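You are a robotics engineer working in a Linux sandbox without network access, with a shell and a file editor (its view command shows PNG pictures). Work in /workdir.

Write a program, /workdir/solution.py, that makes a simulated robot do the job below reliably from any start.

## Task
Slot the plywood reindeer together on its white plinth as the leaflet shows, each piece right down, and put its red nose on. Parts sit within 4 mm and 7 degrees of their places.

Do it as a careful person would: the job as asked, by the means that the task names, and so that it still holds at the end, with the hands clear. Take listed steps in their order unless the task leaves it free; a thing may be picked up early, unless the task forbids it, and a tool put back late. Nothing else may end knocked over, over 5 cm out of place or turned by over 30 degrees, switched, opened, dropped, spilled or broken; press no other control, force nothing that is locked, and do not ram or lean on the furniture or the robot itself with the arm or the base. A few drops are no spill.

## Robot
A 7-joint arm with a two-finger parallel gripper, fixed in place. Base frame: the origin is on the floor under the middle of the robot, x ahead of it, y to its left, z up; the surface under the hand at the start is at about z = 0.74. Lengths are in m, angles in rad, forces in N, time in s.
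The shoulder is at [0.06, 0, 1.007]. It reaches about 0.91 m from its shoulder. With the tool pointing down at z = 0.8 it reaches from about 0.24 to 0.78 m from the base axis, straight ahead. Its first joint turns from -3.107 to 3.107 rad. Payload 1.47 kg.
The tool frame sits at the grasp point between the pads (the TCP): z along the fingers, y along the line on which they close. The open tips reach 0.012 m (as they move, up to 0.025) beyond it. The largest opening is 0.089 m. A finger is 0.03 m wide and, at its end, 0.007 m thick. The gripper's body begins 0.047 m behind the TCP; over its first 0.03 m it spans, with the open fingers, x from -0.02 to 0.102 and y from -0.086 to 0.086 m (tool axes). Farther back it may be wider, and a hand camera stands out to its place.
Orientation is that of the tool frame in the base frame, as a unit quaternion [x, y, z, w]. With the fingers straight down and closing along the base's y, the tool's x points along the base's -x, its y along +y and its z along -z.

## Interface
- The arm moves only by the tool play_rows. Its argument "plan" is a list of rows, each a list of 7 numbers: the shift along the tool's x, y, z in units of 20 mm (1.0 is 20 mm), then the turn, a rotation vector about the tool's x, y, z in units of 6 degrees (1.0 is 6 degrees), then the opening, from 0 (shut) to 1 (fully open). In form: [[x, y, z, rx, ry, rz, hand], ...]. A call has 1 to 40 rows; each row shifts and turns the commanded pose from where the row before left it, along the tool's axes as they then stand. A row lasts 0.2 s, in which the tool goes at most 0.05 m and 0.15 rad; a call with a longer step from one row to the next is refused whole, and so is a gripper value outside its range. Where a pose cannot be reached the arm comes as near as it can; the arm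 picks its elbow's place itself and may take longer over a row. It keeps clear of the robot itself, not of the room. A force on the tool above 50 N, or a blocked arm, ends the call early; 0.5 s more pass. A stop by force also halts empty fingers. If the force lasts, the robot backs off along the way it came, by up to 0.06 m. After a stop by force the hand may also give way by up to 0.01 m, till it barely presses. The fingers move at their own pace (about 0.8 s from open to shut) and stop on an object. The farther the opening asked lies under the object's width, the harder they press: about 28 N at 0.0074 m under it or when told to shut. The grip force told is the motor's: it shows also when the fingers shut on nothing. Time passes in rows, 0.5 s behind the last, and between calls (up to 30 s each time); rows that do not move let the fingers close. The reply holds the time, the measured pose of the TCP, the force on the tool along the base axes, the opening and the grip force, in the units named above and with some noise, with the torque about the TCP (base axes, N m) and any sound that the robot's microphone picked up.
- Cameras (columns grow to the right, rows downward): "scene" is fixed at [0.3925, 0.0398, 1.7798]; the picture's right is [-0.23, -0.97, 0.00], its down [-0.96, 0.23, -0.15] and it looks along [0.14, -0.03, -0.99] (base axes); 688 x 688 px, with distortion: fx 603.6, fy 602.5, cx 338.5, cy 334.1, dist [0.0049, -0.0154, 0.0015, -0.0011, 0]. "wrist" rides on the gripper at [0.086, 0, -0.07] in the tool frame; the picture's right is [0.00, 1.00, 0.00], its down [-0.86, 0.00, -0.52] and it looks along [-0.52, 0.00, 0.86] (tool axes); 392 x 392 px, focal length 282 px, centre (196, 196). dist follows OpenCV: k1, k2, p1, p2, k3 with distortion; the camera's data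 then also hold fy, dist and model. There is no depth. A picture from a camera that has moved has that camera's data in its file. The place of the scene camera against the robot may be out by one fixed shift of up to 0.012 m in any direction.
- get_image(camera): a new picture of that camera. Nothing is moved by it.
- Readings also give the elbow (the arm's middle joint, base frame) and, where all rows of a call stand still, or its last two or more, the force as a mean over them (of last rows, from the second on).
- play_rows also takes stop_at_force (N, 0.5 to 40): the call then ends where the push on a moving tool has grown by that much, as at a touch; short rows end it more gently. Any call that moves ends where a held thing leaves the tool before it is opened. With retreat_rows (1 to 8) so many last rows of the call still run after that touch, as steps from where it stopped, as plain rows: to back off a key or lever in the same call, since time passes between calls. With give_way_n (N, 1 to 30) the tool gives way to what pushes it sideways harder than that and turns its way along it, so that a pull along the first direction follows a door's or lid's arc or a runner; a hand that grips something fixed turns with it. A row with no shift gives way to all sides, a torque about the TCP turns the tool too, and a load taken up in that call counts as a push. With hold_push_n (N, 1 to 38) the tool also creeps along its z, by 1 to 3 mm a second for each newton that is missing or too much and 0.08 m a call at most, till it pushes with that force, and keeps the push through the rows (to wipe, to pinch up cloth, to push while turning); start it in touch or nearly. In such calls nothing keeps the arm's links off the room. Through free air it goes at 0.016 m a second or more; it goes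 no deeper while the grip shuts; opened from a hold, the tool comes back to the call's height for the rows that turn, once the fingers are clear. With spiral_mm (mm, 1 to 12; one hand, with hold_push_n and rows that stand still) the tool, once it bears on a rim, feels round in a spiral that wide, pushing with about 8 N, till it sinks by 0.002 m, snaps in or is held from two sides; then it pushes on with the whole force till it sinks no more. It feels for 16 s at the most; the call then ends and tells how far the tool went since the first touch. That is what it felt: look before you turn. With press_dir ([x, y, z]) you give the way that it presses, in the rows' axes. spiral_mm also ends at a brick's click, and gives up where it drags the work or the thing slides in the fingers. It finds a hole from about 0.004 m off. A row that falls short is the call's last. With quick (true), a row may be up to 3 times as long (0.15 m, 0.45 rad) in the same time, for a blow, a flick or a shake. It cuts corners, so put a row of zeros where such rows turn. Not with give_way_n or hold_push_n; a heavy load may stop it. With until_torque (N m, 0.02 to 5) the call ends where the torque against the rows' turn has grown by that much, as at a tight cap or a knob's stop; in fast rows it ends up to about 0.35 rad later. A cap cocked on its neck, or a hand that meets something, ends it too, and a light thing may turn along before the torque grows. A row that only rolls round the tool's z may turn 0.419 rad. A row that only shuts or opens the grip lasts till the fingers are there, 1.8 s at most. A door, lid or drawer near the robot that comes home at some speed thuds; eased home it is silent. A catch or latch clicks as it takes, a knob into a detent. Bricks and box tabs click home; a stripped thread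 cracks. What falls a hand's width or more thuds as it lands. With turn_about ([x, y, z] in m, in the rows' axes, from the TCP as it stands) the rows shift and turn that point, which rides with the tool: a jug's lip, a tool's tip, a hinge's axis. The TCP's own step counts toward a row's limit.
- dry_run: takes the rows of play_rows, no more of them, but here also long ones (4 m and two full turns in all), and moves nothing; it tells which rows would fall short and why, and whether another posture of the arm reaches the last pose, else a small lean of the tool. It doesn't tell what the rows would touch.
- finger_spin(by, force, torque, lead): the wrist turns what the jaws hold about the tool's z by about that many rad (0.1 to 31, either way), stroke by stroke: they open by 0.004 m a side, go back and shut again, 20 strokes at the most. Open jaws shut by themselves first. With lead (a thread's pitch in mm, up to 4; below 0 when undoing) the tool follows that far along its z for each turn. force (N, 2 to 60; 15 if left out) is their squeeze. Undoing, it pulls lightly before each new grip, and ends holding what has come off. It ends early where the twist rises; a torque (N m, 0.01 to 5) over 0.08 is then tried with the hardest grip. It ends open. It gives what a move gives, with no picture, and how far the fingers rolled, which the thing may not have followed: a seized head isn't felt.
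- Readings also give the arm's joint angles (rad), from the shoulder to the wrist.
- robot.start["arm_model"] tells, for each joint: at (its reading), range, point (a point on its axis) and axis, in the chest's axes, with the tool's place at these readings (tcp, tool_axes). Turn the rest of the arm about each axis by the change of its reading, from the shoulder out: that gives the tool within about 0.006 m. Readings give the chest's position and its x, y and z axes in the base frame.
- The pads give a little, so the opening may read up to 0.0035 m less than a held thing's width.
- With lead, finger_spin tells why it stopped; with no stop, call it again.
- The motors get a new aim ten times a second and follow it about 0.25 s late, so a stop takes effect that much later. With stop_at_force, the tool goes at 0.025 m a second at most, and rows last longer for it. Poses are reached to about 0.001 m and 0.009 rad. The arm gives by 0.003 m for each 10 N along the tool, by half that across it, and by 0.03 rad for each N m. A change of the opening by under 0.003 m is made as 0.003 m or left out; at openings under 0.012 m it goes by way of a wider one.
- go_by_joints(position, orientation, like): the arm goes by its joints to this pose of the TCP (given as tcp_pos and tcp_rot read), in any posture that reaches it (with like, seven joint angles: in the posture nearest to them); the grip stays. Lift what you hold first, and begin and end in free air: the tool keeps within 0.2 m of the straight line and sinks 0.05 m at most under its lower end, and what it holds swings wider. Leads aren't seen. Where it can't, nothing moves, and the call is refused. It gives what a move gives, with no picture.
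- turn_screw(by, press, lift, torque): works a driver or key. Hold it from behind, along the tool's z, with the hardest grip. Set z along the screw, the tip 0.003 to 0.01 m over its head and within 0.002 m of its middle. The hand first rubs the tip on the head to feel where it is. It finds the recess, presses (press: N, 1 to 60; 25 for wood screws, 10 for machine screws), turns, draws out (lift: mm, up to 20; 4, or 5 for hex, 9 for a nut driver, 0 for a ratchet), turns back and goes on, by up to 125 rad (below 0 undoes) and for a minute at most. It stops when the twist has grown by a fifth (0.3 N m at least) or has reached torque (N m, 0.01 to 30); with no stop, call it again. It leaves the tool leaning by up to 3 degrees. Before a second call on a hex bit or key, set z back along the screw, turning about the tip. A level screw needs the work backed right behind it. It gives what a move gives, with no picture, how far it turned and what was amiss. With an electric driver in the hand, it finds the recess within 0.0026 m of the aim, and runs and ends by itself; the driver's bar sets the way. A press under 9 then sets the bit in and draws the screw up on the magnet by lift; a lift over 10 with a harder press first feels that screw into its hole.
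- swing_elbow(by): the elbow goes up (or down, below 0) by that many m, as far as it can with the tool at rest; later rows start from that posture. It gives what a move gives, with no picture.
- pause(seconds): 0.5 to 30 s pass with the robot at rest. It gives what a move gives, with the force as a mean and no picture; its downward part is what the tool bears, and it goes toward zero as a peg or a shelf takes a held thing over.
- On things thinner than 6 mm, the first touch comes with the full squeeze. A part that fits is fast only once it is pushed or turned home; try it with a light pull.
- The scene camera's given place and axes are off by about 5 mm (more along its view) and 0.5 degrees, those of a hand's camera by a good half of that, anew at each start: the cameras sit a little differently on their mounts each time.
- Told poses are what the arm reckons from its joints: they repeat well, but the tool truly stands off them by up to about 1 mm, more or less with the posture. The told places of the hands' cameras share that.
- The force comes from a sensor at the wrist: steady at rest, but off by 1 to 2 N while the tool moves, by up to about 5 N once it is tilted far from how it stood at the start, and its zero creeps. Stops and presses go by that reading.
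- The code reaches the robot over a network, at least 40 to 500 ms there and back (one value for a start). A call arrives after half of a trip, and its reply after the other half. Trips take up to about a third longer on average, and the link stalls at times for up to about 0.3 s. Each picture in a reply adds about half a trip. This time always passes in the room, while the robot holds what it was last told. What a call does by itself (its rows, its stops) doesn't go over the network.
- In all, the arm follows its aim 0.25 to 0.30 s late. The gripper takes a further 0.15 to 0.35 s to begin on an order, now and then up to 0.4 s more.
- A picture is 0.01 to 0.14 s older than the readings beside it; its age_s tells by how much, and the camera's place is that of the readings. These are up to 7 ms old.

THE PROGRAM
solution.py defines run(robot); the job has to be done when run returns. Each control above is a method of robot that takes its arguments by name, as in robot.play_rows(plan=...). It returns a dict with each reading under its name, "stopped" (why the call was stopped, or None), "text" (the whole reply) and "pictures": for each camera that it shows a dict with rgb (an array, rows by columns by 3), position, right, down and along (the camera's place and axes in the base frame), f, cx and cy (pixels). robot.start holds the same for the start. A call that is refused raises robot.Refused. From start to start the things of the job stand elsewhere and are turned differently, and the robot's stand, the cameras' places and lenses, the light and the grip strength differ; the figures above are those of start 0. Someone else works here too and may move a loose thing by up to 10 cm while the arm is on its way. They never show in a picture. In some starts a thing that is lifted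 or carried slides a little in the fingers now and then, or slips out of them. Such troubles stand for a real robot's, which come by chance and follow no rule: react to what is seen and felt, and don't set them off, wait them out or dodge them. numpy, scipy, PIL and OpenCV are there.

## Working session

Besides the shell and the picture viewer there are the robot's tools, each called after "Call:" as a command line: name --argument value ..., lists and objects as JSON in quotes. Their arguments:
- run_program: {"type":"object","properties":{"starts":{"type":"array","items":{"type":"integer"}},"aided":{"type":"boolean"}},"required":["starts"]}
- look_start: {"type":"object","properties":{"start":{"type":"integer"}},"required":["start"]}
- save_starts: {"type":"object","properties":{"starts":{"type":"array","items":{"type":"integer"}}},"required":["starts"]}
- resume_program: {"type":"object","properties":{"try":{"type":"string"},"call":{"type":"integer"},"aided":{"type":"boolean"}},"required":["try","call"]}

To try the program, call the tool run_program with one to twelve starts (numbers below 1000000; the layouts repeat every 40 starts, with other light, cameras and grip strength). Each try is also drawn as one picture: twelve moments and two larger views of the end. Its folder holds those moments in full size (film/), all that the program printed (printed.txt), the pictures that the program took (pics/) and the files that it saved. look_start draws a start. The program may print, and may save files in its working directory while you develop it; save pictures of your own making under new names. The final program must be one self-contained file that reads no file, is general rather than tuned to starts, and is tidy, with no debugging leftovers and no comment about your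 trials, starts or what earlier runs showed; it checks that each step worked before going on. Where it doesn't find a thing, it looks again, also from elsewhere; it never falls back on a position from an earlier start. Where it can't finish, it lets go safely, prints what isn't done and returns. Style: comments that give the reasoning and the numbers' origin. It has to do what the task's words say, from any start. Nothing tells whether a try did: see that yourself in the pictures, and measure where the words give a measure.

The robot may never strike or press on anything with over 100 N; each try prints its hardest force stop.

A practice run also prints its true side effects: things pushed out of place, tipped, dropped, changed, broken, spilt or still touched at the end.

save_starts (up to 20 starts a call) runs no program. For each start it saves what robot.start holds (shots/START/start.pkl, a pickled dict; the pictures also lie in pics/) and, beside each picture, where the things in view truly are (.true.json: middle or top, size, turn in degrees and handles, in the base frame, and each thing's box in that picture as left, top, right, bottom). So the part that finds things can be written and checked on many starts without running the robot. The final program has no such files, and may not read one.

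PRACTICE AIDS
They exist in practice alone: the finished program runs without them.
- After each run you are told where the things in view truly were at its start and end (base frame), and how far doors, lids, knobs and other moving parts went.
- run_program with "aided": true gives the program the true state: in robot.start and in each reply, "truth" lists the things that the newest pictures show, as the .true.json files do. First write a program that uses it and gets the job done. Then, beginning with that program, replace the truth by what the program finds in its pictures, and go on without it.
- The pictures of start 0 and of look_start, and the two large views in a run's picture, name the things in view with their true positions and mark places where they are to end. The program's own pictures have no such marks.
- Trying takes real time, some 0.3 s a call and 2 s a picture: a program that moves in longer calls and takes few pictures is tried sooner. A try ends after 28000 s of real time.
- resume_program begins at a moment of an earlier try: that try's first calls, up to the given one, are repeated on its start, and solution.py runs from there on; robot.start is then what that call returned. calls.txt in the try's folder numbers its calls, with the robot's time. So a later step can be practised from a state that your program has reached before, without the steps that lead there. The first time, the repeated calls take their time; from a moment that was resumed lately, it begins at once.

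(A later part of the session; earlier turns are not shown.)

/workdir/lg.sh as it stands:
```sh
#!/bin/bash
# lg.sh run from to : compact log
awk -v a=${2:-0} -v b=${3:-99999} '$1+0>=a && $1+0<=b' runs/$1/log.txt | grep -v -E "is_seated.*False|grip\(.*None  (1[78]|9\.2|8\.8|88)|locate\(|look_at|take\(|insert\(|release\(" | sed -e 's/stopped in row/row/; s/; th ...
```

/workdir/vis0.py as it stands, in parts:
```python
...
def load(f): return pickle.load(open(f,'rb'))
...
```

```bash
cd /workdir && ./lg.sh 021_start3 0 99999 200 | head -230
```

```text
 0.0 c0 get_bearings()
 3.3 c1 survey(0)
 16.8 c13 survey -> [#0 #1 #2 #3 #4 #5] 
 16.8 c13 fit plinth [#0 #1 #2 #3 #4 #5] 0.99 moved[ 1.5 -0. 2.4 0. -0. 0. ] 
 16.8 c13 find_pieces([#0 #1 #2 #3 #4 #5])
 16.8 c13 search(body, [#0 #1 #2 #3 #4 #5]) -> 0.72 (1.9s) body: [747.3 311.6 815.8] yaw-89.8 tilt0.6 err[ 0.3 -0.4 3.8] T:yaw-90.0 tilt0
 16.8 c13 search(front legs, [#0 #1 #2 #3 #4 #5]) -> 0.85 (1.5s) front legs: [617.3 324.8 803. ] yaw-179.8 tilt0.1 err[ 0.3 -0.2 3. ] T:yaw-90.0 tilt0
 16.8 c13 search(hind legs, [#0 #1 #2 #3 #4 #5]) -> 0.88 (1.4s) hind legs: [617.3 385. 802.5] yaw0.6 tilt0.2 err[0.3 0. 2.5] T:yaw-90.0 tilt0
 16.8 c13 search(antlers, [#0 #1 #2 #3 #4 #5]) -> 0.66 (1.6s) antlers: [ 617.2 -129.7 798.1] yaw179.9 tilt0.1 err[0.2 0.3 4.1] T:yaw-90.0 tilt0
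 16.8 c13 search(saddle, [#0 #1 #2 #3 #4 #5]) -> 0.84 (1.4s) saddle: [ 617.2 -194.9 775.6] yaw-179.9 tilt0.5 err[0.2 0.1 3.6] T:yaw-90.0 tilt0
 16.8 c13 search(ears, [#0 #1 #2 #3 #4 #5]) -> 0.88 (1.2s) ears: [ 617.3 -259.6 767.5] yaw-0.1 tilt0.4 err[0.3 0.4 3.5] T:yaw-90.0 tilt0
 16.8 c13 search(nose, [#0 #1 #2 #3 #4 #5]) -> 1.00 nose: [ 737. -165. 770.3] yaw-15.0 tilt0.0 err[-0. -0. 4.3] T:yaw-90.0 tilt0
 46.0 c23 fit plinth [#6 #7 #8 #9 #10] 0.97 moved[ 0.6 0.5 -2.3 -0. -0. -0.3] mount[ 1.2 0.8 2.6 0.1 -0.2 0.2]
 46.0 c23 fit board [#0 #1 #2 #3 #4 #5] 0.94 moved[-2.3 0.6 0. -0. -0. -0.1] 
 46.0 c23 fit front legs [#0 #1 #2 #3 #4 #5] 0.87 moved[ 0.2 0.1 -1.7 -0.6 0.5 0.2] 
 46.0 c23 fit hind legs [#0 #1 #2 #3 #4 #5] 0.93 moved[-0. -0.2 -1.5 0.1 -0. -0.9] 
 46.0 c23 fit body [#0 #1 #2 #3 #4 #5] 0.66 moved[-0. -0.5 -2. 0.4 -0. 0.2] 
 46.0 c23 fit saddle [#0 #1 #2 #3 #4 #5] 0.77 moved[-0.1 -0. -1.9 0.4 -0.3 0.3] 
 46.0 c23 fit ears [#0 #1 #2 #3 #4 #5] 0.87 moved[-0. 0.4 -2.8 1.2 -0.3 -0.3] 
 46.0 c23 fit antlers [#0 #1 #2 #3 #4 #5] 0.58 moved[-0.6 0.2 -2.9 -0. -0.3 -0.2] 
 46.0 c23 fit nose [#0 #1 #2 #3 #4 #5] 0.88 moved[-0.4 -0.1 -2.8 0. 0. 0. ] 
 56.2 c27 fit front legs [#11 #12] 0.95 moved[-0.7 0.3 -0.4 0.5 -0.4 -0.8] 
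 56.2 c27 locate -> None front legs: [616.8 325.3 800.9] yaw179.6 tilt0.2 err[-0.2 0.3 0.9] T:yaw-90.0 tilt0
 56.2 c28 choose(front legs) -> <SEAT grip(w9 c0 tip[ 0. 0. 45.] z[ 0. 0. -10.]) to [632. 15.5 833. ] spin-2 lean0> 
 61.6 c31 fit front legs [#13] 0.89 moved[-0. 0. 0. 0. 0.2 0.1] 
 66.9 c33 guarded False off [-0.3 -0.5 -0.5] [0.3 0.2 0.2]
 69.9 c36 fit front legs [#14] 0.97 moved[ 0.3 0.1 -0.4 -0.3 -0.6 -0. ] 
 69.9 c36 fit front legs [#14] 0.97 moved[ 0.3 0.1 -0.4 -0.3 -0.6 -0. ] 
 69.9 c36 measure_in_hand(front legs, #14) -> 0.97 [ 0.5 -0.2 69.4 0. -179.4 -0.5] front legs*: [617.8 324.9 825.8] yaw179.5 tilt0.0 err[-0.2 -0.1 0.8] T:yaw-90.0 tilt0
 74.9 c38 fit front legs [#15] 0.96 moved[ 0.3 -0. -0.1 0.1 -0.3 -0. ] 
 74.9 c38 fit front legs [#15] 0.96 moved[ 0.2 -0. -0.4 0.1 -0.3 -0. ] 
 74.9 c38 measure_in_hand(front legs, #15) -> 0.96 [ 0.9 -0.2 69.4 0.1 -179.1 -0.4] front legs*: [632.7 15.8 839.6] yaw-179.9 tilt0.3 err[-0.3 -0.2 0.6] T:yaw-90.0 tilt0
 74.9 c38 fit plinth [#15] 0.98 moved[ 0.2 -0.2 0.8 0. 0. -0. ] 
 76.5 c39 guarded False off [0. 0.3 0.4] [ 0.4 0.2 -0.2]
 78.9 c40 guarded False off [-0.2 -0.1 1.5] [ 0.3 -0.1 2.6]
 94.0 c47 fit plinth [#16 #17] 0.99 moved[-0.3 0.3 -0.3 0. 0. -0.1] 
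 94.0 c47 fit front legs [#16 #17] 0.99 moved[-0.3 0.2 -0.4 0.2 0.1 -0. ] 
 94.0 c47 locate -> None front legs: [631.9 15.5 814.5] yaw179.7 tilt0.2 err[-0.1 0.5 0.5] T:yaw-90.0 tilt0
 94.0 c47 is_seated(front legs) -> True 
 105.1 c51 fit hind legs [#18 #19] 0.97 moved[-0.2 0.6 -0.5 -0.1 0.3 0.3] 
 105.1 c51 locate -> None hind legs: [617. 385.4 800.4] yaw0.1 tilt0.2 err[0. 0.4 0.4] T:yaw-90.0 tilt0
 105.1 c52 choose(hind legs) -> <SEAT grip(w9 c0 tip[-0. 0. 45.] z[ -0. 0. -10.]) to [632.3 105.5 833.5] spin-10 lean0> 
 110.9 c55 fit hind legs [#20] 0.88 moved[-0.3 -0.3 0.1 -0.1 -0.3 -0.3] 
 116.0 c57 guarded False off [-0.4 0. -0.3] [ 0.5 0. -0.2]
 119.4 c60 fit hind legs [#21] 0.99 moved[ 0.5 0.1 -0.4 -0. 0.2 -0.1] 
 119.4 c60 fit hind legs [#21] 0.96 moved[ 0.4 0.1 -0.9 -0. 0.3 -0. ] 
 119.4 c60 measure_in_hand(hind legs, #21) -> 0.99 [ -0.6 0.1 69.4 -180. -0.1 -0.3] hind legs*: [616.6 385. 825.9] yaw-0.1 tilt0.2 err[-0.4 -0. 0.9] T:yaw-90.0 tilt0
 119.4 c61 !stopped row 12: the held thing left the tool [ 0. 0.7 -0.4]
 122.5 c61 free_hand()
 123.9 c62 survey(0)
 138.9 c75 survey -> [#22 #23 #24 #25 #26 #27] 
 138.9 c75 find_pieces([#22 #23 #24 #25 #26 #27])
 138.9 c75 search(hind legs, [#22 #23 #24 #25 #26 #27]) -> 0.83 (1.3s) hind legs: [614.3 206.4 769.1] yaw-5.7 tilt73.4 err[-0.7 0.4 2.1] T:yaw-95.0 tilt74
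 149.2 c79 fit plinth+ [#28 #29] 0.87 moved[-1.3 -0.8 -0.9 -0. 0. -0. ] 
 149.2 c79 fit hind legs [#28 #29] 0.95 moved[-0.3 -0.6 -2. 0.7 0.3 1.1] 
 149.2 c79 locate -> None (2.1s) hind legs: [614. 205.8 767.1] yaw-5.1 tilt74.1 err[-1. -0.2 0.1] T:yaw-95.0 tilt74
 149.2 c80 !dry would fall short: row 32 (row 32: joint 1 at its end (1 is at the shoulder); short by 0.004 m and 0.105 rad; another posture of the arm reaches the last pose)
 149.2 c81 choose(hind legs) -> <SEAT grip(w60 c52 tip[-0. 7.6 70.4] z[-0. -7. -7.]) to [631.2 127. 847.9] spin78 lean45> 
 150.9 c82 grip(68.50) -> None 68.9
 155.1 c84 fit hind legs [#30] 0.85 moved[ 0.1 -0.3 0.2 -0.2 -0. 0.1] 
 159.0 c86 guarded False off [-0.2 0.2 0.7] [ 0.5 0. -0.4]
 160.9 c87 grip(0) -> None 59.2
 160.9 c88 !stopped row 5: the held thing left the tool [ 0.5 -0.2 -0.5]
 162.2 c88 take RAISED Setback('row 5: the held thing left the tool; the commanded pose is now the measured one')
 162.2 c88 free_hand()
 163.9 c89 survey(0)
 167.9 c90 survey RAISED Setback('the arm fell short of its goal')
 167.9 c90 locate RAISED Setback('the arm fell short of its goal')
 167.9 c90 free_hand()
 169.1 c91 grip(9.00) -> None 9.9
 170.5 c92 survey(0)
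 171.3 c93 survey RAISED Setback('the arm fell short of its goal')
 171.3 c93 locate RAISED Setback('the arm fell short of its goal')
 171.3 c93 free_hand()
 172.9 c94 survey(0)
 173.8 c95 survey RAISED Setback('the arm fell short of its goal')
 173.8 c95 locate RAISED Setback('the arm fell short of its goal')
 173.8 c95 free_hand()
 175.2 c96 survey(0)
 176.0 c97 survey RAISED Setback('the arm fell short of its goal')
 176.0 c97 locate RAISED Setback('the arm fell short of its goal')
 176.0 c97 free_hand()
 177.5 c98 survey(0)
 178.3 c99 survey RAISED Setback('the arm fell short of its goal')
 178.3 c99 locate RAISED Setback('the arm fell short of its goal')
 178.3 c99 free_hand()
 179.3 c100 survey(0)
 180.1 c101 survey RAISED Setback('the arm fell short of its goal')
 180.1 c101 locate RAISED Setback('the arm fell short of its goal')
 180.1 c101 free_hand()
 181.1 c102 survey(0)
 181.9 c103 survey RAISED Setback('the arm fell short of its goal')
 181.9 c103 locate RAISED Setback('the arm fell short of its goal')
 181.9 c103 free_hand()
 183.0 c104 survey(0)
 183.8 c105 survey RAISED Setback('the arm fell short of its goal')
 183.8 c105 locate RAISED Setback('the arm fell short of its goal')
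 183.8 c105 free_hand()
 184.8 c106 END cpu 17
```

View /workdir/start0/pics/000_scene.png

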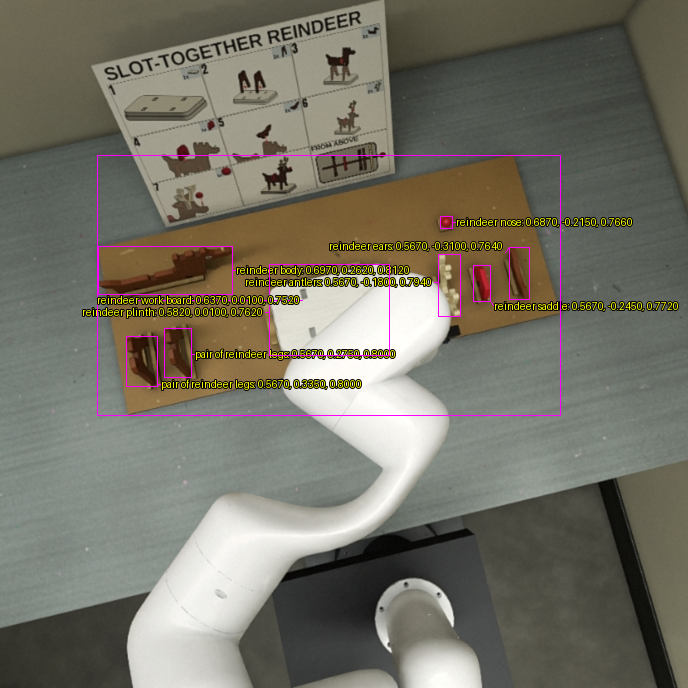

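```bash
cd /workdir && ls runs/021_start3 && sed -n 78,96p runs/021_start3/calls.txt | cut -c1-420; ls runs/021_start3/film
```

```text
calls.txt
film
film.png
log.txt
pics
printed.txt
rec.pkl
solution.py
78 149.2 s play_rows
79 149.2 s get_image
80 149.6 s dry_run
81 149.7 s dry_run
82 150.9 s play_rows
83 155.1 s play_rows
84 155.2 s get_image
85 156.4 s play_rows
86 159.0 s play_rows
87 160.9 s play_rows
88 162.2 s play_rows
89 163.9 s play_rows
90 167.9 s play_rows
91 169.1 s play_rows
92 170.5 s play_rows
93 171.3 s play_rows
94 172.9 s play_rows
95 173.8 s play_rows
96 175.2 s play_rows
00_0s.png
01_13s.png
02_39s.png
03_52s.png
04_67s.png
05_80s.png
06_105s.png
07_118s.png
08_130s.png
09_149s.png
10_168s.png
11_185s.png
```

```bash
cd /workdir && ./lg.sh 021_start8 330 99999 200 | head -120; echo ------; ./lg.sh 021_start21 280 99999 200 | head -80
```

```text
 333.6 c154 guarded False off [-0.2 -0.1 1.1] [ 0. -0.4 0.6]
 337.2 c157 fit antlers [#49] 0.51 moved[ 0.4 -0.2 0.4 -0.1 -0.1 0.1] 
 337.2 c157 fit antlers [#49] 0.12 moved[ 0.6 0.7 1.1 -0.1 -0. -0.3] 
 337.2 c157 measure_in_hand(antlers, #49) -> 0.51 [ -22.4 -0.2 57.2 -179.9 0.1 0.1] antlers*: [ 567.1 -179.8 819.5] yaw-0.0 tilt0.2 err[0.1 0.2 0.5] T:yaw-90.0 tilt0
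 342.1 c159 fit antlers [#50] 0.75 moved[ 0.5 0. -0.3 0.1 -0.2 0. ] 
 342.1 c159 fit antlers [#50] 0.22 moved[ 0.9 1.5 1.8 -0.9 -0. -0.3] 
 342.1 c159 measure_in_hand(antlers, #50) -> 0.75 [ -22.9 -0.2 57.1 -179.9 0.1 0.4] antlers*: [ 580.8 -75.3 1007. ] yaw-0.0 tilt0.3 err[ 0.8 -0.3 1. ] T:yaw-90.0 tilt0
 342.1 c159 fit plinth+++++ [#50] 0.93 moved[ 0.2 0.3 0.3 0. -0. 0. ] 
 342.1 c159 fit body [#50] 0.95 moved[-0. 0.1 0.2 -0. -0. 0. ] 
 344.2 c160 guarded False off [-0.1 -0.3 0.4] [-0.1 -0.5 0.1]
 347.6 c161 guarded False off [ 0.5 -0.9 1.9] [ 0.4 -1.1 3. ]
 362.9 c168 fit plinth+++++ [#51 #52] 0.96 moved[-0.4 0. -0.3 0. 0. 0. ] 
 362.9 c168 fit body [#51 #52] 0.92 moved[-0. 0.1 -0. -0.1 0.1 -0.1] 
 362.9 c168 fit antlers [#51 #52] 0.68 moved[-0.8 0.4 0.3 0.4 -0.2 -0.1] 
 362.9 c168 locate -> None antlers: [581.2 -73.9 967.2] yaw-0.1 tilt0.3 err[0.2 0.1 0.2] T:yaw-90.0 tilt0
 362.9 c168 is_seated(antlers) -> True 
 372.5 c172 fit nose [#53 #54] 0.94 moved[-0.3 0.2 -0.5 0. 0. 0. ] 
 372.5 c172 locate -> None nose: [ 687. -215.4 766.1] yaw55.7 tilt0.0 err[ 0. -0.4 0.1] T:yaw-90.0 tilt0
 372.5 c173 choose(nose) -> <SEAT grip(w21 c0 tip[-0. 0. 1.6] z[ 0. -0. -10.]) to [ 581.5 -112.1 950.8] spin-75 lean0> 
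 375.0 c174 grip(30.00) -> None 29.7
 380.7 c176 fit nose [#55] 0.98 moved[-0.3 0. -0. 0. 0. 0. ] 
 385.3 c178 guarded False off [ 0.4 0.4 -0.1] [-0.1 -0.4 0. ]
 386.8 c179 grip(0) -> None 20.0
 388.7 c181 fit nose [#56] 0.59 moved[-0.5 -0. -0.3 0. 0. -0. ] 
 388.7 c181 fit nose [#56] 0.61 moved[-1.2 -0. -2. 0. 0. 0. ] 
 388.7 c181 measure_in_hand(nose, #56) -> 0.61 [ 0.3 -1.1 27.1 -146.8 104.2 -0. ] nose*: [ 686. -214.8 790.2] yaw55.9 tilt0.1 err[-1. 0.2 -0.8] T:yaw-90.0 tilt0
 388.7 c182 !stopped row 17: the held thing left the tool [ 0.2 -0.2 0.1]
 388.7 c182 !sound ['heard: thud']
 393.2 c182 free_hand()
 394.7 c183 survey(0)
 413.2 c196 survey -> [#57 #58 #59 #60 #61 #62] 
 413.2 c196 find_pieces([#57 #58 #59 #60 #61 #62])
 413.2 c196 search(nose, [#57 #58 #59 #60 #61 #62]) -> 0.95 nose: [712.5 -84.6 760.1] yaw47.3 tilt0.0 err[0.5 0.4 1.1] T:yaw-64.0 tilt88
 427.5 c200 fit nose [#63 #64] 0.96 moved[ 0.3 0.2 -0.5 0. -0. 0. ] 
 427.5 c200 locate -> None (1.0s) nose: [712.8 -84.3 759.6] yaw47.3 tilt0.0 err[0.8 0.7 0.6] T:yaw-64.0 tilt88
 427.5 c201 choose(nose) -> <SEAT grip(w21 c0 tip[-7.4 -3.9 9.1] z[-4. -2. -9.]) to [ 581.4 -116.1 955. ] spin-81 lean30> 
 430.6 c202 grip(30.00) -> None 29.9
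 433.0 c204 fit nose [#65] 1.00 moved[ 0.1 0.1 -0.3 0. -0. 0. ] 
 437.3 c206 guarded False off [-0.3 -0.2 0.4] [0.2 0. 0.4]
 438.8 c207 grip(0) -> None 20.5
 440.8 c209 fit nose [#66] 0.89 moved[-0.1 -0.1 0.4 -0. 0. 0. ] 
 440.8 c209 fit nose [#66] 0.89 moved[-0.6 -0.1 -0.5 -0. 0. 0. ] 
 440.8 c209 measure_in_hand(nose, #66) -> 0.89 [ 3.9 2. 31. 162.5 40. -43.5] nose*: [713. -84.8 784.4] yaw47.2 tilt0.4 err[1. 0.2 1.4] T:yaw-64.0 tilt88
 453.6 c212 fit nose [#67] 0.92 moved[-0.2 -0. 0.2 -0. 0. 0. ] 
 453.6 c212 fit nose [#67] 0.89 moved[-0.4 -0. -0.3 -0. 0. 0. ] 
 453.6 c212 measure_in_hand(nose, #67) -> 0.92 [ 4.1 2.1 31.1 162.5 40. -43.5] nose*: [ 581.5 -112.1 961.3] yaw-119.6 tilt0.2 err[-0.5 -0.1 1.3] T:yaw129.0 tilt88
 453.6 c212 fit plinth++++++ [#67] 0.89 moved[ 0.6 -0.8 0.2 0.1 -0. -0.1] 
 453.6 c212 fit body [#67] 0.88 moved[-0.3 -0.2 -0. 0.5 -0. -0.1] 
 455.9 c213 guarded False off [ 0.5 0.3 -0.1] [ 0.1 -0.1 0.1]
 455.9 c214 !stopped row 5: the force on the tool changed by as much as was asked [ 0. -1.1 1.5]
 457.6 c214 guarded True off [ 0.6 -1.9 10.8] [ 0. -1.1 1.5]
 459.5 c216 fit nose [#68] 0.97 moved[-0.2 0. 0.2 -0. 0. -0. ] 
 459.5 c216 fit nose [#68] 0.97 moved[-0.2 0. 0.2 -0. 0. -0. ] 
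 459.5 c216 measure_in_hand(nose, #68) -> 0.97 [ 4.3 2.2 31.1 162.5 40. -43.5] nose*: [ 580.6 -111.8 959.6] yaw-119.9 tilt0.5 err[-0.4 0.2 0.6] T:yaw127.0 tilt88
 459.5 c216 fit plinth++++++ [#68] 0.88 moved[ 0.1 -0.5 0.3 0. -0. 0. ] 
 459.5 c216 fit body [#68] 0.79 moved[-0.1 -0.2 -0. 0.1 0. 0. ] 
 461.5 c217 guarded False off [0.3 0.8 0. ] [ 0.1 -0.1 0. ]
 461.5 c218 !stopped row 5: the force on the tool changed by as much as was asked [-0.2 -0.8 1. ]
 463.3 c218 guarded True off [-0.1 -0.4 10.5] [-0.2 -0.8 1. ]
 465.2 c220 fit nose [#69] 0.94 moved[-0.2 -0. 0.2 -0. 0. 0. ] 
 465.2 c220 fit nose [#69] 0.94 moved[-0.2 -0. 0.2 -0. 0. 0. ] 
 465.2 c220 measure_in_hand(nose, #69) -> 0.94 [ 4.5 2.3 31.2 162.5 40. -43.5] nose*: [ 580.5 -113.1 959.8] yaw-120.0 tilt0.6 err[-0.5 -0.1 0.8] T:yaw127.0 tilt88
 465.2 c220 fit plinth++++++ [#69] 0.89 moved[ 0.2 0. 0.1 -0. 0. 0.1] 
 465.2 c220 fit body [#69] 0.76 moved[ 0. 0.1 0. 0.1 -0. 0. ] 
 467.3 c221 guarded False off [-0. 0.6 -0.4] [-0.1 -0.5 0.1]
 467.3 c222 !stopped row 5: the force on the tool changed by as much as was asked [-0.2 -0.3 1. ]
 469.0 c222 guarded True off [ 0.1 -0.8 10.5] [-0.2 -0.3 1. ]
 470.9 c224 fit nose [#70] 0.92 moved[-0.1 0. 0.2 -0. 0. -0. ] 
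 470.9 c224 fit nose [#70] 0.92 moved[-0.1 0. 0.2 -0. 0. -0. ] 
 470.9 c224 measure_in_hand(nose, #70) -> 0.92 [ 4.7 2.4 31.3 162.5 40. -43.5] nose*: [ 580.9 -112.6 959.8] yaw-120.1 tilt0.6 err[-1.1 0.4 0.8] T:yaw126.0 tilt87
 470.9 c224 fit plinth++++++ [#70] 0.89 moved[-0.3 0. -0. 0. -0. 0. ] 
 470.9 c224 fit body [#70] 0.76 moved[ 0.1 0.1 0. -0.2 -0. 0.1] 
 473.0 c225 guarded False off [-0.2 -0.4 0.5] [-0.1 -0.2 0.1]
 473.0 c226 !stopped row 6: the force on the tool changed by as much as was asked [ 0.1 -0.5 1.4]
 474.9 c226 guarded True off [-0.1 -1.1 10.2] [ 0.1 -0.5 1.4]
 476.8 c228 fit nose [#71] 0.94 moved[-0.1 0. 0.1 -0. 0. -0. ] 
 476.8 c228 fit nose [#71] 0.94 moved[-0.4 0. -0.3 -0. 0. 0. ] 
 476.8 c228 measure_in_hand(nose, #71) -> 0.94 [ 4.9 2.5 31.3 162.5 40. -43.5] nose*: [ 580.7 -110.7 959.4] yaw-119.7 tilt0.5 err[-0.3 1.3 0.4] T:yaw127.0 tilt87
 476.8 c228 fit plinth++++++ [#71] 0.88 moved[ 0.2 0.2 -0.1 0. -0. -0. ] 
 476.8 c228 fit body [#71] 0.71 moved[ 0.1 -0. 0. -0.2 -0. -0. ] 
 478.9 c229 guarded False off [ 0.6 -1. 0.5] [-0.1 -0.3 0.2]
 478.9 c230 !stopped row 6: the force on the tool changed by as much as was asked [-0.3 -0.9 1.4]
 480.8 c230 guarded True off [ 0.1 -0.5 10.1] [-0.3 -0.9 1.4]
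 482.7 c232 fit nose [#72] 1.00 moved[-0.1 -0. 0.1 -0. 0. 0. ] 
 482.7 c232 fit nose [#72] 0.94 moved[-0.3 -0. -0.3 -0. 0. 0. ] 
 482.7 c232 measure_in_hand(nose, #72) -> 1.00 [ 5. 2.6 31.4 162.5 40. -43.5] nose*: [ 581.7 -111.8 960.4] yaw-119.6 tilt0.2 err[-0.3 1.2 0.4] T:yaw128.0 tilt88
 482.7 c232 fit plinth++++++ [#72] 0.91 moved[ 0. 0.3 -0.2 0. -0. 0. ] 
 482.7 c232 fit body [#72] 0.86 moved[-0.1 -0. 0. 0.2 0. -0. ] 
 484.9 c233 guarded False off [ 0.3 -0.1 -0.4] [-0.1 -0.2 -0.3]
 484.9 c234 !stopped row 5: the force on the tool changed by as much as was asked [ 0.2 -0.8 1.2]
 486.7 c234 guarded True off [ 0.4 -0.6 10.6] [ 0.2 -0.8 1.2]
 488.6 c236 fit nose [#73] 0.92 moved[-0.1 -0. 0.1 -0. 0. 0. ] 
 488.6 c236 fit nose [#73] 0.92 moved[-0.1 -0. 0.1 -0. 0. 0. ] 
 488.6 c236 measure_in_hand(nose, #73) -> 0.92 [ 5.2 2.6 31.4 162.5 40. -43.5] nose*: [ 580.5 -112.6 960. ] yaw-120.1 tilt0.6 err[-0.5 1.4 1. ] T:yaw127.0 tilt88
 488.6 c236 fit plinth++++++ [#73] 0.88 moved[ 0.3 -0.2 0.3 0. -0. 0. ] 
 488.6 c236 fit body [#73] 0.66 moved[-0.1 -0.3 -0.1 0.1 0. -0.2] 
 490.6 c237 guarded False off [-0.8 0.1 0. ] [0.2 0.2 0.2]
 490.6 c238 !stopped row 5: the force on the tool changed by as much as was asked [-0.1 -0.7 1.2]
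 492.3 c238 guarded True off [ 0. -0.2 10.2] [-0.1 -0.7 1.2]
 494.3 c240 fit nose [#74] 1.00 moved[-0.1 0. 0.1 -0. 0. -0. ] 
 494.3 c240 fit nose [#74] 1.00 moved[-0.1 0. 0.1 -0. 0. -0. ] 
 494.3 c240 measure_in_hand(nose, #74) -> 1.00 [ 5.3 2.7 31.4 162.5 40. -43.5] nose*: [ 580.8 -114.4 959.9] yaw-120.1 tilt0.4 err[-0.2 1.6 -0.1] T:yaw127.0 tilt88
 494.3 c240 fit plinth++++++ [#74] 0.88 moved[-0.2 0.2 -0.4 -0. 0. 0. ] 
 494.3 c240 fit body [#74] 0.74 moved[ 0.1 0.1 0. -0.2 -0. 0.1] 
 496.5 c241 guarded False off [-0.2 0.5 0. ] [-0.1 0.2 0.3]
 496.5 c242 !stopped row 6: the force on the tool changed by as much as was asked [ 0.1 -0.5 1. ]
 498.3 c242 guarded True off [-0.3 -1. 10.3] [ 0.1 -0.5 1. ]
 500.2 c244 fit nose [#75] 0.94 moved[-0.1 -0. 0.1 -0. 0. 0. ] 
 500.2 c244 fit nose [#75] 0.94 moved[-0.3 0. -0.3 -0. 0. 0. ] 
 500.2 c244 measure_in_hand(nose, #75) -> 0.94 [ 5.4 2.7 31.5 162.5 40. -43.5] nose*: [ 581.4 -110.8 959.8] yaw-120.2 tilt0.5 err[-0.6 1.2 0.8] T:yaw126.0 tilt87
 500.2 c244 fit plinth++++++ [#75] 0.90 moved[-0.2 -0.4 0.4 -0. -0. 0. ] 
 500.2 c244 fit body [#75] 0.82 moved[ 0.1 0. 0. -0.1 -0. 0.1] 
 502.2 c245 guarded False off [0.6 0.4 0.3] [-0.2 0. 0.1]
 502.2 c246 !stopped row 5: the force on the tool changed by as much as was asked [-0.2 -1.1 1.9]
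 504.0 c246 guarded True off [-0.3 -0.8 10.1] [-0.2 -1.1 1.9]
 505.9 c248 fit nose [#76] 0.94 moved[-0. -0. 0. -0. 0. 0.] 
 505.9 c248 fit nose [#76] 0.94 moved[-0. -0. 0. -0. 0. 0.] 
 505.9 c248 measure_in_hand(nose, #76) -> 0.94 [ 5.4 2.7 31.5 162.5 40. -43.5] nose*: [ 583.1 -112.3 960.3] yaw-120.1 tilt0.4 err[-0.9 1.7 0.3] T:yaw128.0 tilt88
 505.9 c248 fit plinth++++++ [#76] 0.90 moved[-0.1 0.4 0. -0. 0. -0.1] 
 505.9 c248 fit body [#76] 0.80 moved[-0.2 -0.1 -0. 0.2 -0. -0. ] 
------
 281.0 c170 fit front legs [#48] 0.83 moved[-0.1 -0. 0.1 -0.1 0.7 0. ] 
 281.0 c170 fit front legs [#48] 0.81 moved[-0.1 -0. 0.1 -0.1 0.6 0. ] 
 281.0 c170 measure_in_hand(front legs, #48) -> 0.83 [ -0.3 1.4 72.3 -179.8 -0.8 -3.7] front legs*: [582.5 63.4 840. ] yaw-1.7 tilt1.2 err[-0.5 -2.6 -4. ] T:yaw-91.0 tilt1
 281.0 c170 fit plinth [#48] 1.00 moved[-0.2 -0.1 0.1 -0. -0. -0.1] 
 282.9 c171 guarded False off [0.1 0.5 0.3] [0.2 0.1 0.2]
 282.9 c172 !stopped row 6: the force on the tool changed by as much as was asked [-0.1 -0.4 0.2]
 284.7 c172 guarded True off [-0.1 -1.4 10. ] [-0.1 -0.4 0.2]
 286.5 c174 fit front legs [#49] 0.75 moved[ 0.3 0. 0.3 -0.2 -0. -0. ] 
 286.5 c174 fit front legs [#49] 0.66 moved[-0.3 -0. -0.2 -0.1 0.7 0. ] 
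 286.5 c174 measure_in_hand(front legs, #49) -> 0.75 [ -0.5 1.3 72.5 -179.7 -0.8 -3.7] front legs*: [582.4 65. 839.5] yaw-1.8 tilt0.3 err[-0.6 -2. -4.5] T:yaw-91.0 tilt1
 286.5 c174 fit plinth [#49] 0.98 moved[-0.3 0.1 -0.2 0. -0. -0. ] 
 288.2 c175 guarded False off [0.3 0.4 0.5] [-0.2 0.3 -0.1]
 288.2 c176 !stopped row 5: the force on the tool changed by as much as was asked [-0.2 -0.1 0.9]
 289.9 c176 guarded True off [ 0. 0.3 11.3] [-0.2 -0.1 0.9]
 291.7 c178 fit front legs [#50] 0.82 moved[0.1 0. 0.3 0.1 0.3 0. ] 
 291.7 c178 fit front legs [#50] 0.77 moved[-0.5 -0. -0.3 0.2 0.9 0. ] 
 291.7 c178 measure_in_hand(front legs, #50) -> 0.82 [ -0.7 1.4 72.8 -179.8 -0.8 -4.1] front legs*: [582.5 63.5 839.1] yaw-1.7 tilt0.6 err[-0.5 -2.5 -4.9] T:yaw-91.0 tilt1
 291.7 c178 fit plinth [#50] 0.97 moved[ 0.4 0. 0.1 -0. 0. 0. ] 
 293.4 c179 guarded False off [-0.2 0.9 0.3] [0.1 0.2 0.1]
 293.4 c180 !stopped row 6: the force on the tool changed by as much as was asked [-0.4 -0.6 0.4]
 295.3 c180 guarded True off [ 0.2 -0.8 7.8] [-0.4 -0.6 0.4]
 297.3 c182 fit front legs [#51] 0.85 moved[ 0.1 0. 0.1 -0. 0.3 -0. ] 
 297.3 c182 fit front legs [#51] 0.76 moved[-0.5 -0. -0.4 -0. 0.7 0. ] 
 297.3 c182 measure_in_hand(front legs, #51) -> 0.85 [ -0.9 1.4 72.9 -179.7 -0.8 -4.6] front legs*: [582.1 64. 840.1] yaw-2.1 tilt0.8 err[ 0.1 -2. -4.9] T:yaw-91.0 tilt2
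 297.3 c182 fit plinth [#51] 0.97 moved[-0.2 0.1 0.2 -0. 0. -0. ] 
 299.3 c183 guarded False off [ 0.2 0.4 -0.7] [0.2 0.2 0.1]
 299.3 c184 !stopped row 6: the force on the tool changed by as much as was asked [-0.2 0.4 -0.2]
 301.1 c184 guarded True off [-0.7 0.6 6.9] [-0.2 0.4 -0.2]
 316.1 c191 fit plinth [#52 #53] 0.75 moved[ 0.6 1.2 -0.7 0. 0. -0.3] 
 316.1 c191 fit front legs [#52 #53] 0.98 moved[-0.2 2.7 -0.9 -1.1 0.1 0.9] 
 316.1 c191 locate -> None front legs: [582. 65.1 812.2] yaw-0.9 tilt0.7 err[-0. -0.9 -1.8] T:yaw-90.0 tilt0
 316.1 c191 is_seated(front legs) -> True 
 326.9 c195 fit hind legs [#54 #55] 0.91 moved[-3.1 0.1 -7.5 -0.9 0.3 0.4] 
 326.9 c195 locate -> None hind legs: [567.3 374. 798.1] yaw-1.3 tilt1.0 err[ 0.3 -1. -1.9] T:yaw-90.0 tilt0
 326.9 c196 choose(hind legs) -> <SEAT grip(w9 c0 tip[-0. 0. 45.] z[ -0. 0. -10.]) to [585.8 154.8 832. ] spin-17 lean0> 
 333.0 c199 fit hind legs [#56] 0.88 moved[-0.2 -1. -0. 1.2 -0.2 -0.2] 
 338.3 c201 guarded False off [-0.3 1.1 -0.9] [0. 0. 0.5]
 341.4 c204 fit hind legs [#57] 0.87 moved[ 0. 1.3 -0. -0.4 0.6 -0.5] 
 341.4 c204 fit hind legs [#57] 0.77 moved[-0.1 1.3 -0.2 -0.4 0.5 -0.6] 
 341.4 c204 measure_in_hand(hind legs, #57) -> 0.87 [ -0.2 1.2 69.8 -179.6 -0.9 -1. ] hind legs*: [567.2 372.3 822.7] yaw-1.8 tilt0.9 err[ 0.2 -2.7 -1.3] T:yaw-91.0 tilt0
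 345.9 c206 fit hind legs [#58] 0.87 moved[ 0.4 0.1 0.2 -0.2 0.1 -0.1] 
 345.9 c206 fit hind legs [#58] 0.80 moved[-0.2 0. -0.4 -0.3 -0.1 -0.1] 
 345.9 c206 measure_in_hand(hind legs, #58) -> 0.87 [ -0.6 1.3 70. -179.4 -1. -1.1] hind legs*: [585.5 155. 840.9] yaw-2.5 tilt0.2 err[-0.5 -3. -1.1] T:yaw-92.0 tilt1
 345.9 c206 fit plinth+ [#58] 0.91 moved[-2.7 -1.5 0.5 -0. 0. 0. ] 
 347.8 c207 guarded False off [ 0.2 -0.3 -0.5] [-0.2 0.3 -0.2]
 347.8 c208 !stopped row 4: the force on the tool changed by as much as was asked [-0.2 0.1 0.6]
 349.3 c208 guarded True off [-0.1 0. 12.2] [-0.2 0.1 0.6]
 351.1 c210 fit hind legs [#59] 0.79 moved[-0. -0.1 0.2 0.2 0.1 0.1] 
 351.1 c210 fit hind legs [#59] 0.76 moved[-0.2 -0.1 0.1 0.2 0.3 0.1] 
 351.1 c210 measure_in_hand(hind legs, #59) -> 0.79 [ -0.6 1.3 70.2 -179.5 -0.9 -1.2] hind legs*: [583.1 153.7 840.6] yaw-1.8 tilt0.6 err[ 0.1 -2.3 -2.4] T:yaw-91.0 tilt1
 351.1 c210 fit plinth+ [#59] 0.91 moved[ 0.1 0.2 -0.3 -0. 0. 0. ] 
 353.1 c211 guarded False off [ 0. -0.3 0.6] [-0.1 -0.1 0.1]
 353.1 c212 !stopped row 4: the force on the tool changed by as much as was asked [0. 0.4 0.6]
 354.5 c212 guarded True off [ 0.1 0.4 12.1] [0. 0.4 0.6]
 356.4 c214 fit hind legs [#60] 0.78 moved[-0.3 0. -0.1 0.1 0.1 0. ] 
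 356.4 c214 fit hind legs [#60] 0.77 moved[-0.3 -0. -0. 0. 0.4 0. ] 
 356.4 c214 measure_in_hand(hind legs, #60) -> 0.78 [ -0.4 1.3 70.1 -179.6 -0.8 -1.4] hind legs*: [582.6 153.1 841. ] yaw-1.7 tilt0.8 err[-0.4 -2.9 -2. ] T:yaw-91.0 tilt1
 356.4 c214 fit plinth+ [#60] 0.92 moved[-0.3 -0.3 0. -0. 0. -0. ] 
 358.3 c215 guarded False off [ 0.6 -0.3 -0. ] [-0.2 0. 0.2]
 358.3 c216 !stopped row 5: the force on the tool changed by as much as was asked [-0.4 0.1 1.2]
 359.8 c216 guarded True off [ 0. 0.7 12.2] [-0.4 0.1 1.2]
 361.7 c218 fit hind legs [#61] 0.77 moved[ 0.1 -0. 0.1 0.2 -0.1 0. ] 
 361.7 c218 fit hind legs [#61] 0.75 moved[-0.1 -0. -0. 0.2 0.2 0. ] 
 361.7 c218 measure_in_hand(hind legs, #61) -> 0.77 [ -0.4 1.4 70.2 -179.8 -0.8 -1.3] hind legs*: [583.1 152.1 840.5] yaw-1.9 tilt0.8 err[-0.9 -1.9 -1.5] T:yaw-91.0 tilt1
 361.7 c218 fit plinth+ [#61] 0.92 moved[-0. 0.2 -0. -0. 0. 0. ] 
 363.6 c219 guarded False off [-0.1 -0.4 0.2] [ 0.1 -0.1 -0.1]
 363.6 c220 !stopped row 5: the force on the tool changed by as much as was asked [-0.1 0.1 0.4]
 365.2 c220 guarded True off [ 0.1 0. 12. ] [-0.1 0.1 0.4]
 367.1 c222 fit hind legs [#62] 0.85 moved[ 0.1 0.1 0.1 -0.2 0.1 -0.1] 
 367.1 c222 fit hind legs [#62] 0.76 moved[-0.3 0. -0.3 -0.2 0.2 -0.1] 
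 367.1 c222 measure_in_hand(hind legs, #62) -> 0.85 [ -0.6 1.4 70.3 -179.6 -0.9 -1.4] hind legs*: [582.7 154.4 840. ] yaw-2.5 tilt0.6 err[-0.3 -2.6 -2. ] T:yaw-92.0 tilt0
 367.1 c222 fit plinth+ [#62] 0.92 moved[-0. -0. -0. -0. 0. -0.1] 
 368.8 c223 guarded False off [ 0.3 -0.7 0.1] [0. 0.1 0. ]
 368.8 c224 !stopped row 5: the force on the tool changed by as much as was asked [-0.3 0.3 0. ]
 370.4 c224 guarded True off [-0.1 -0.6 10.7] [-0.3 0.3 0. ]
 372.3 c226 fit hind legs [#63] 0.79 moved[-0.2 -0.1 -0. -0. 0.1 0.1] 
 372.3 c226 fit hind legs [#63] 0.76 moved[-0.3 -0.1 0.1 0.1 0.7 0.1] 
 372.3 c226 measure_in_hand(hind legs, #63) -> 0.79 [ -0.4 1.3 70.2 -179.6 -0.8 -1.5] hind legs*: [583.2 153.8 840.7] yaw-2.1 tilt0.5 err[-0.8 -2.2 -2.3] T:yaw-91.0 tilt0
 372.3 c226 fit plinth+ [#63] 0.93 moved[-0.1 0. -0. -0. 0. -0.1] 
 374.2 c227 guarded False off [-0.1 0.1 0.2] [0.2 0.3 0. ]
```

```bash
cd /workdir && cat runs/021_start3/printed.txt | head -30; python3 - <<'E'
import pickle
d=pickle.load(open('shots/3/start.pkl','rb'))
import numpy as np
np.set_printoptions(precision=3,suppress=True,linewidth=160)
print(d.keys())
for k,v in d['arm_model'].items(): print(k,np.array(v))
print(d['text'][:1500])
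E
cat > diag.py <<'E'
def run(robot):
    print({k:v for k,v in robot.start.items() if k not in ('pictures','arm_model','truth')})
E
cp diag.py solution.py
```

```text
hind legs: stopped in row 12: the held thing left the tool; the commanded pose is now the measured one
hind legs: stopped in row 5: the held thing left the tool; the commanded pose is now the measured one
hind legs: the arm fell short of its goal
hind legs: the arm fell short of its goal
hind legs: the arm fell short of its goal
hind legs: the arm fell short of its goal
hind legs: the arm fell short of its goal
hind legs: the arm fell short of its goal
hind legs: the arm fell short of its goal
hind legs: the arm fell short of its goal
Not done: the hind legs could not be put on
dict_keys(['stopped', 'text', 't', 'tcp_pos', 'tcp_rot', 'ft_force', 'wrist_torque', 'width', 'grip_force', 'joint angles', 'elbow', 'chest position', 'chest axes', 'pictures', 'arm_model'])
at [-1.47  -0.774  0.743  2.122  0.493  1.635  2.287]
range [[-3.054  3.054]
 [-2.025  2.059]
 [-3.054  3.054]
 [-0.052  3.159]
 [-3.054  3.054]
 [-1.658  3.107]
 [-3.054  3.054]]
point [[ 0.06   0.     0.   ]
 [ 0.06   0.     0.   ]
 [ 0.039  0.204  0.209]
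 [ 0.077  0.18   0.236]
 [ 0.327 -0.05   0.327]
 [ 0.327 -0.05   0.327]
 [ 0.377 -0.108  0.23 ]]
axis [[ 0.     0.     1.   ]
 [ 0.995  0.101  0.   ]
 [-0.07   0.696  0.715]
 [ 0.684  0.555 -0.473]
 [ 0.655 -0.752  0.064]
 [ 0.754  0.657 -0.   ]
 [-0.    -0.    -1.   ]]
slides [False False False False False False False]
tcp [ 0.377 -0.108  0.08 ]
tool_axes [[-1.    -0.001  0.   ]
 [-0.001  1.    -0.   ]
 [-0.    -0.    -1.   ]]
t: 0.0
tcp_pos: [0.3767, -0.1079, 1.087]
tcp_rot: [0.0, 1.0, 0.0, 0.0]
ft_force: [0.0, 0.0, 0.0]
wrist_torque: [0.0, 0.0, 0.0]
width: 0.0889
grip_force: 0.0
joint angles: [-1.47, -0.775, 0.744, 2.122, 0.494, 1.635, 2.286]
elbow: [0.077, 0.1801, 1.2441]
chest position: [0.0, 0.0, 1.0071]
chest axes: [[1.0, 0.0, 0.0], [0.0, 1.0, 0.0], [0.0, 0.0, 1.0]]
```

View /workdir/runs/021_start3/film.png

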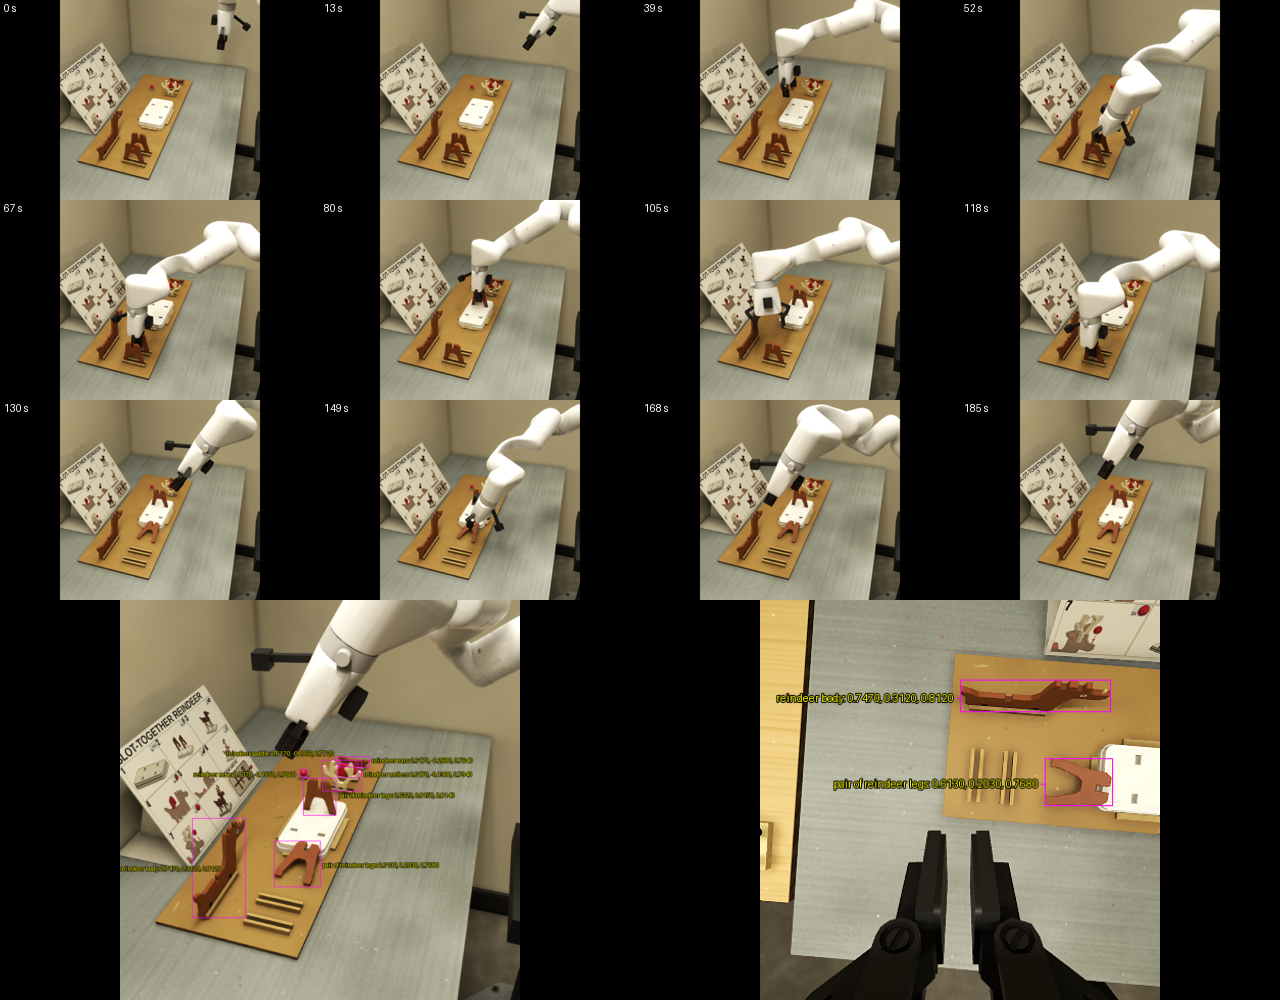

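Call:
resume_program --try "021_start3" --call 90

```text
start 3: the program ran to its end; ended at 168 s after 0 calls; force stops 0; side effects: none; picture: runs/022_start3/film.png
truly, at the start (base frame, m): pair of reindeer legs middle [0.617, 0.385, 0.8], turned -90.0 degrees; pair of reindeer legs middle [0.617, 0.325, 0.8], turned -90.0 degrees; reindeer body middle [0.747, 0.312, 0.812], turned -90.0 degrees; reindeer saddle middle [0.617, -0.195, 0.772], turned -90.0 degrees; reindeer ears middle [0.617, -0.26, 0.764], turned -90.0 degrees; reindeer antlers middle [0.617, -0.13, 0.794], turned -90.0 degrees; reindeer nose middle [0.737, -0.165, 0.766], turned -90.0 degrees; reindeer plinth middle [0.632, 0.06, 0.762], turned -90.0 degrees
truly, at the end (base frame, m): pair of reindeer legs middle [0.613, 0.203, 0.768], turned -90.0 degrees; pair of reindeer legs middle [0.632, 0.015, 0.814], turned -90.0 degrees; reindeer body middle [0.747, 0.312, 0.812], turned -90.0 degrees; reindeer saddle middle [0.617, -0.195, 0.772], turned -90.0 degrees; reindeer ears middle [0.617, -0.26, 0.764], turned -90.0 degrees; reindeer antlers middle [0.617, -0.13, 0.794], turned -90.0 degrees; reindeer nose middle [0.737, -0.165, 0.766], turned -90.0 degrees
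{'stopped': None, 'text': "t: 167.9\ntcp_pos: [0.5943, 0.4149, 1.0749]\ntcp_rot: [0.967, 0.058, 0.249, -0.008]\nft_force: [0.1, 0.4, -0.2]\nwrist_torque: [-0.04, -0.01, -0.02]\nwidth: 0.0\ngrip_force: 19.1\njoint angles: [3.06, -0.895, -1.621, 1.314, -1.365, 1.487, 1.129]\nelbow: [0.294, 0.0332, 1.1879]\nout of reach, approached as far as the arm can: row 17 (row 17: joint 1 at its end (1 is at the shoulder); short by 0.009 m and 0.035 rad)\njoints allow a turn about the tool's z of: [1.92, -4.189]\nchest position: [0.0, 0.0001, 1.0071]\nchest axes: [[1.0, -0.0001, 0.0], [0.0001, 1.0, -0.0001], [0.0, 0.0001, 1.0]]", 't': 167.9, 'tcp_pos': [0.5943, 0.4149, 1.0749], 'tcp_rot': [0.967, 0.058, 0.249, -0.008], 'ft_force': [0.1, 0.4, -0.2], 'wrist_torque': [-0.04, -0.01, -0.02], 'width': 0.0, 'grip_force': 19.1, 'joint angles': [3.06, -0.895, -1.621, 1.314, -1.365, 1.487, 1.129], 'elbow': [0.294, 0.0332, 1.1879], 'out of reach, approached as far as the arm can': 'row 17 (row 17: joint 1 at its end (1 is at the shoulder); short by 0.009 m and 0.035 rad)', "joints allow a turn about the tool's z of": [1.92, -4.189], 'chest position': [0.0, 0.0001, 1.0071], 'chest axes': [[1.0, -0.0001, 0.0], [0.0001, 1.0, -0.0001], [0.0, 0.0001, 1.0]]}
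```

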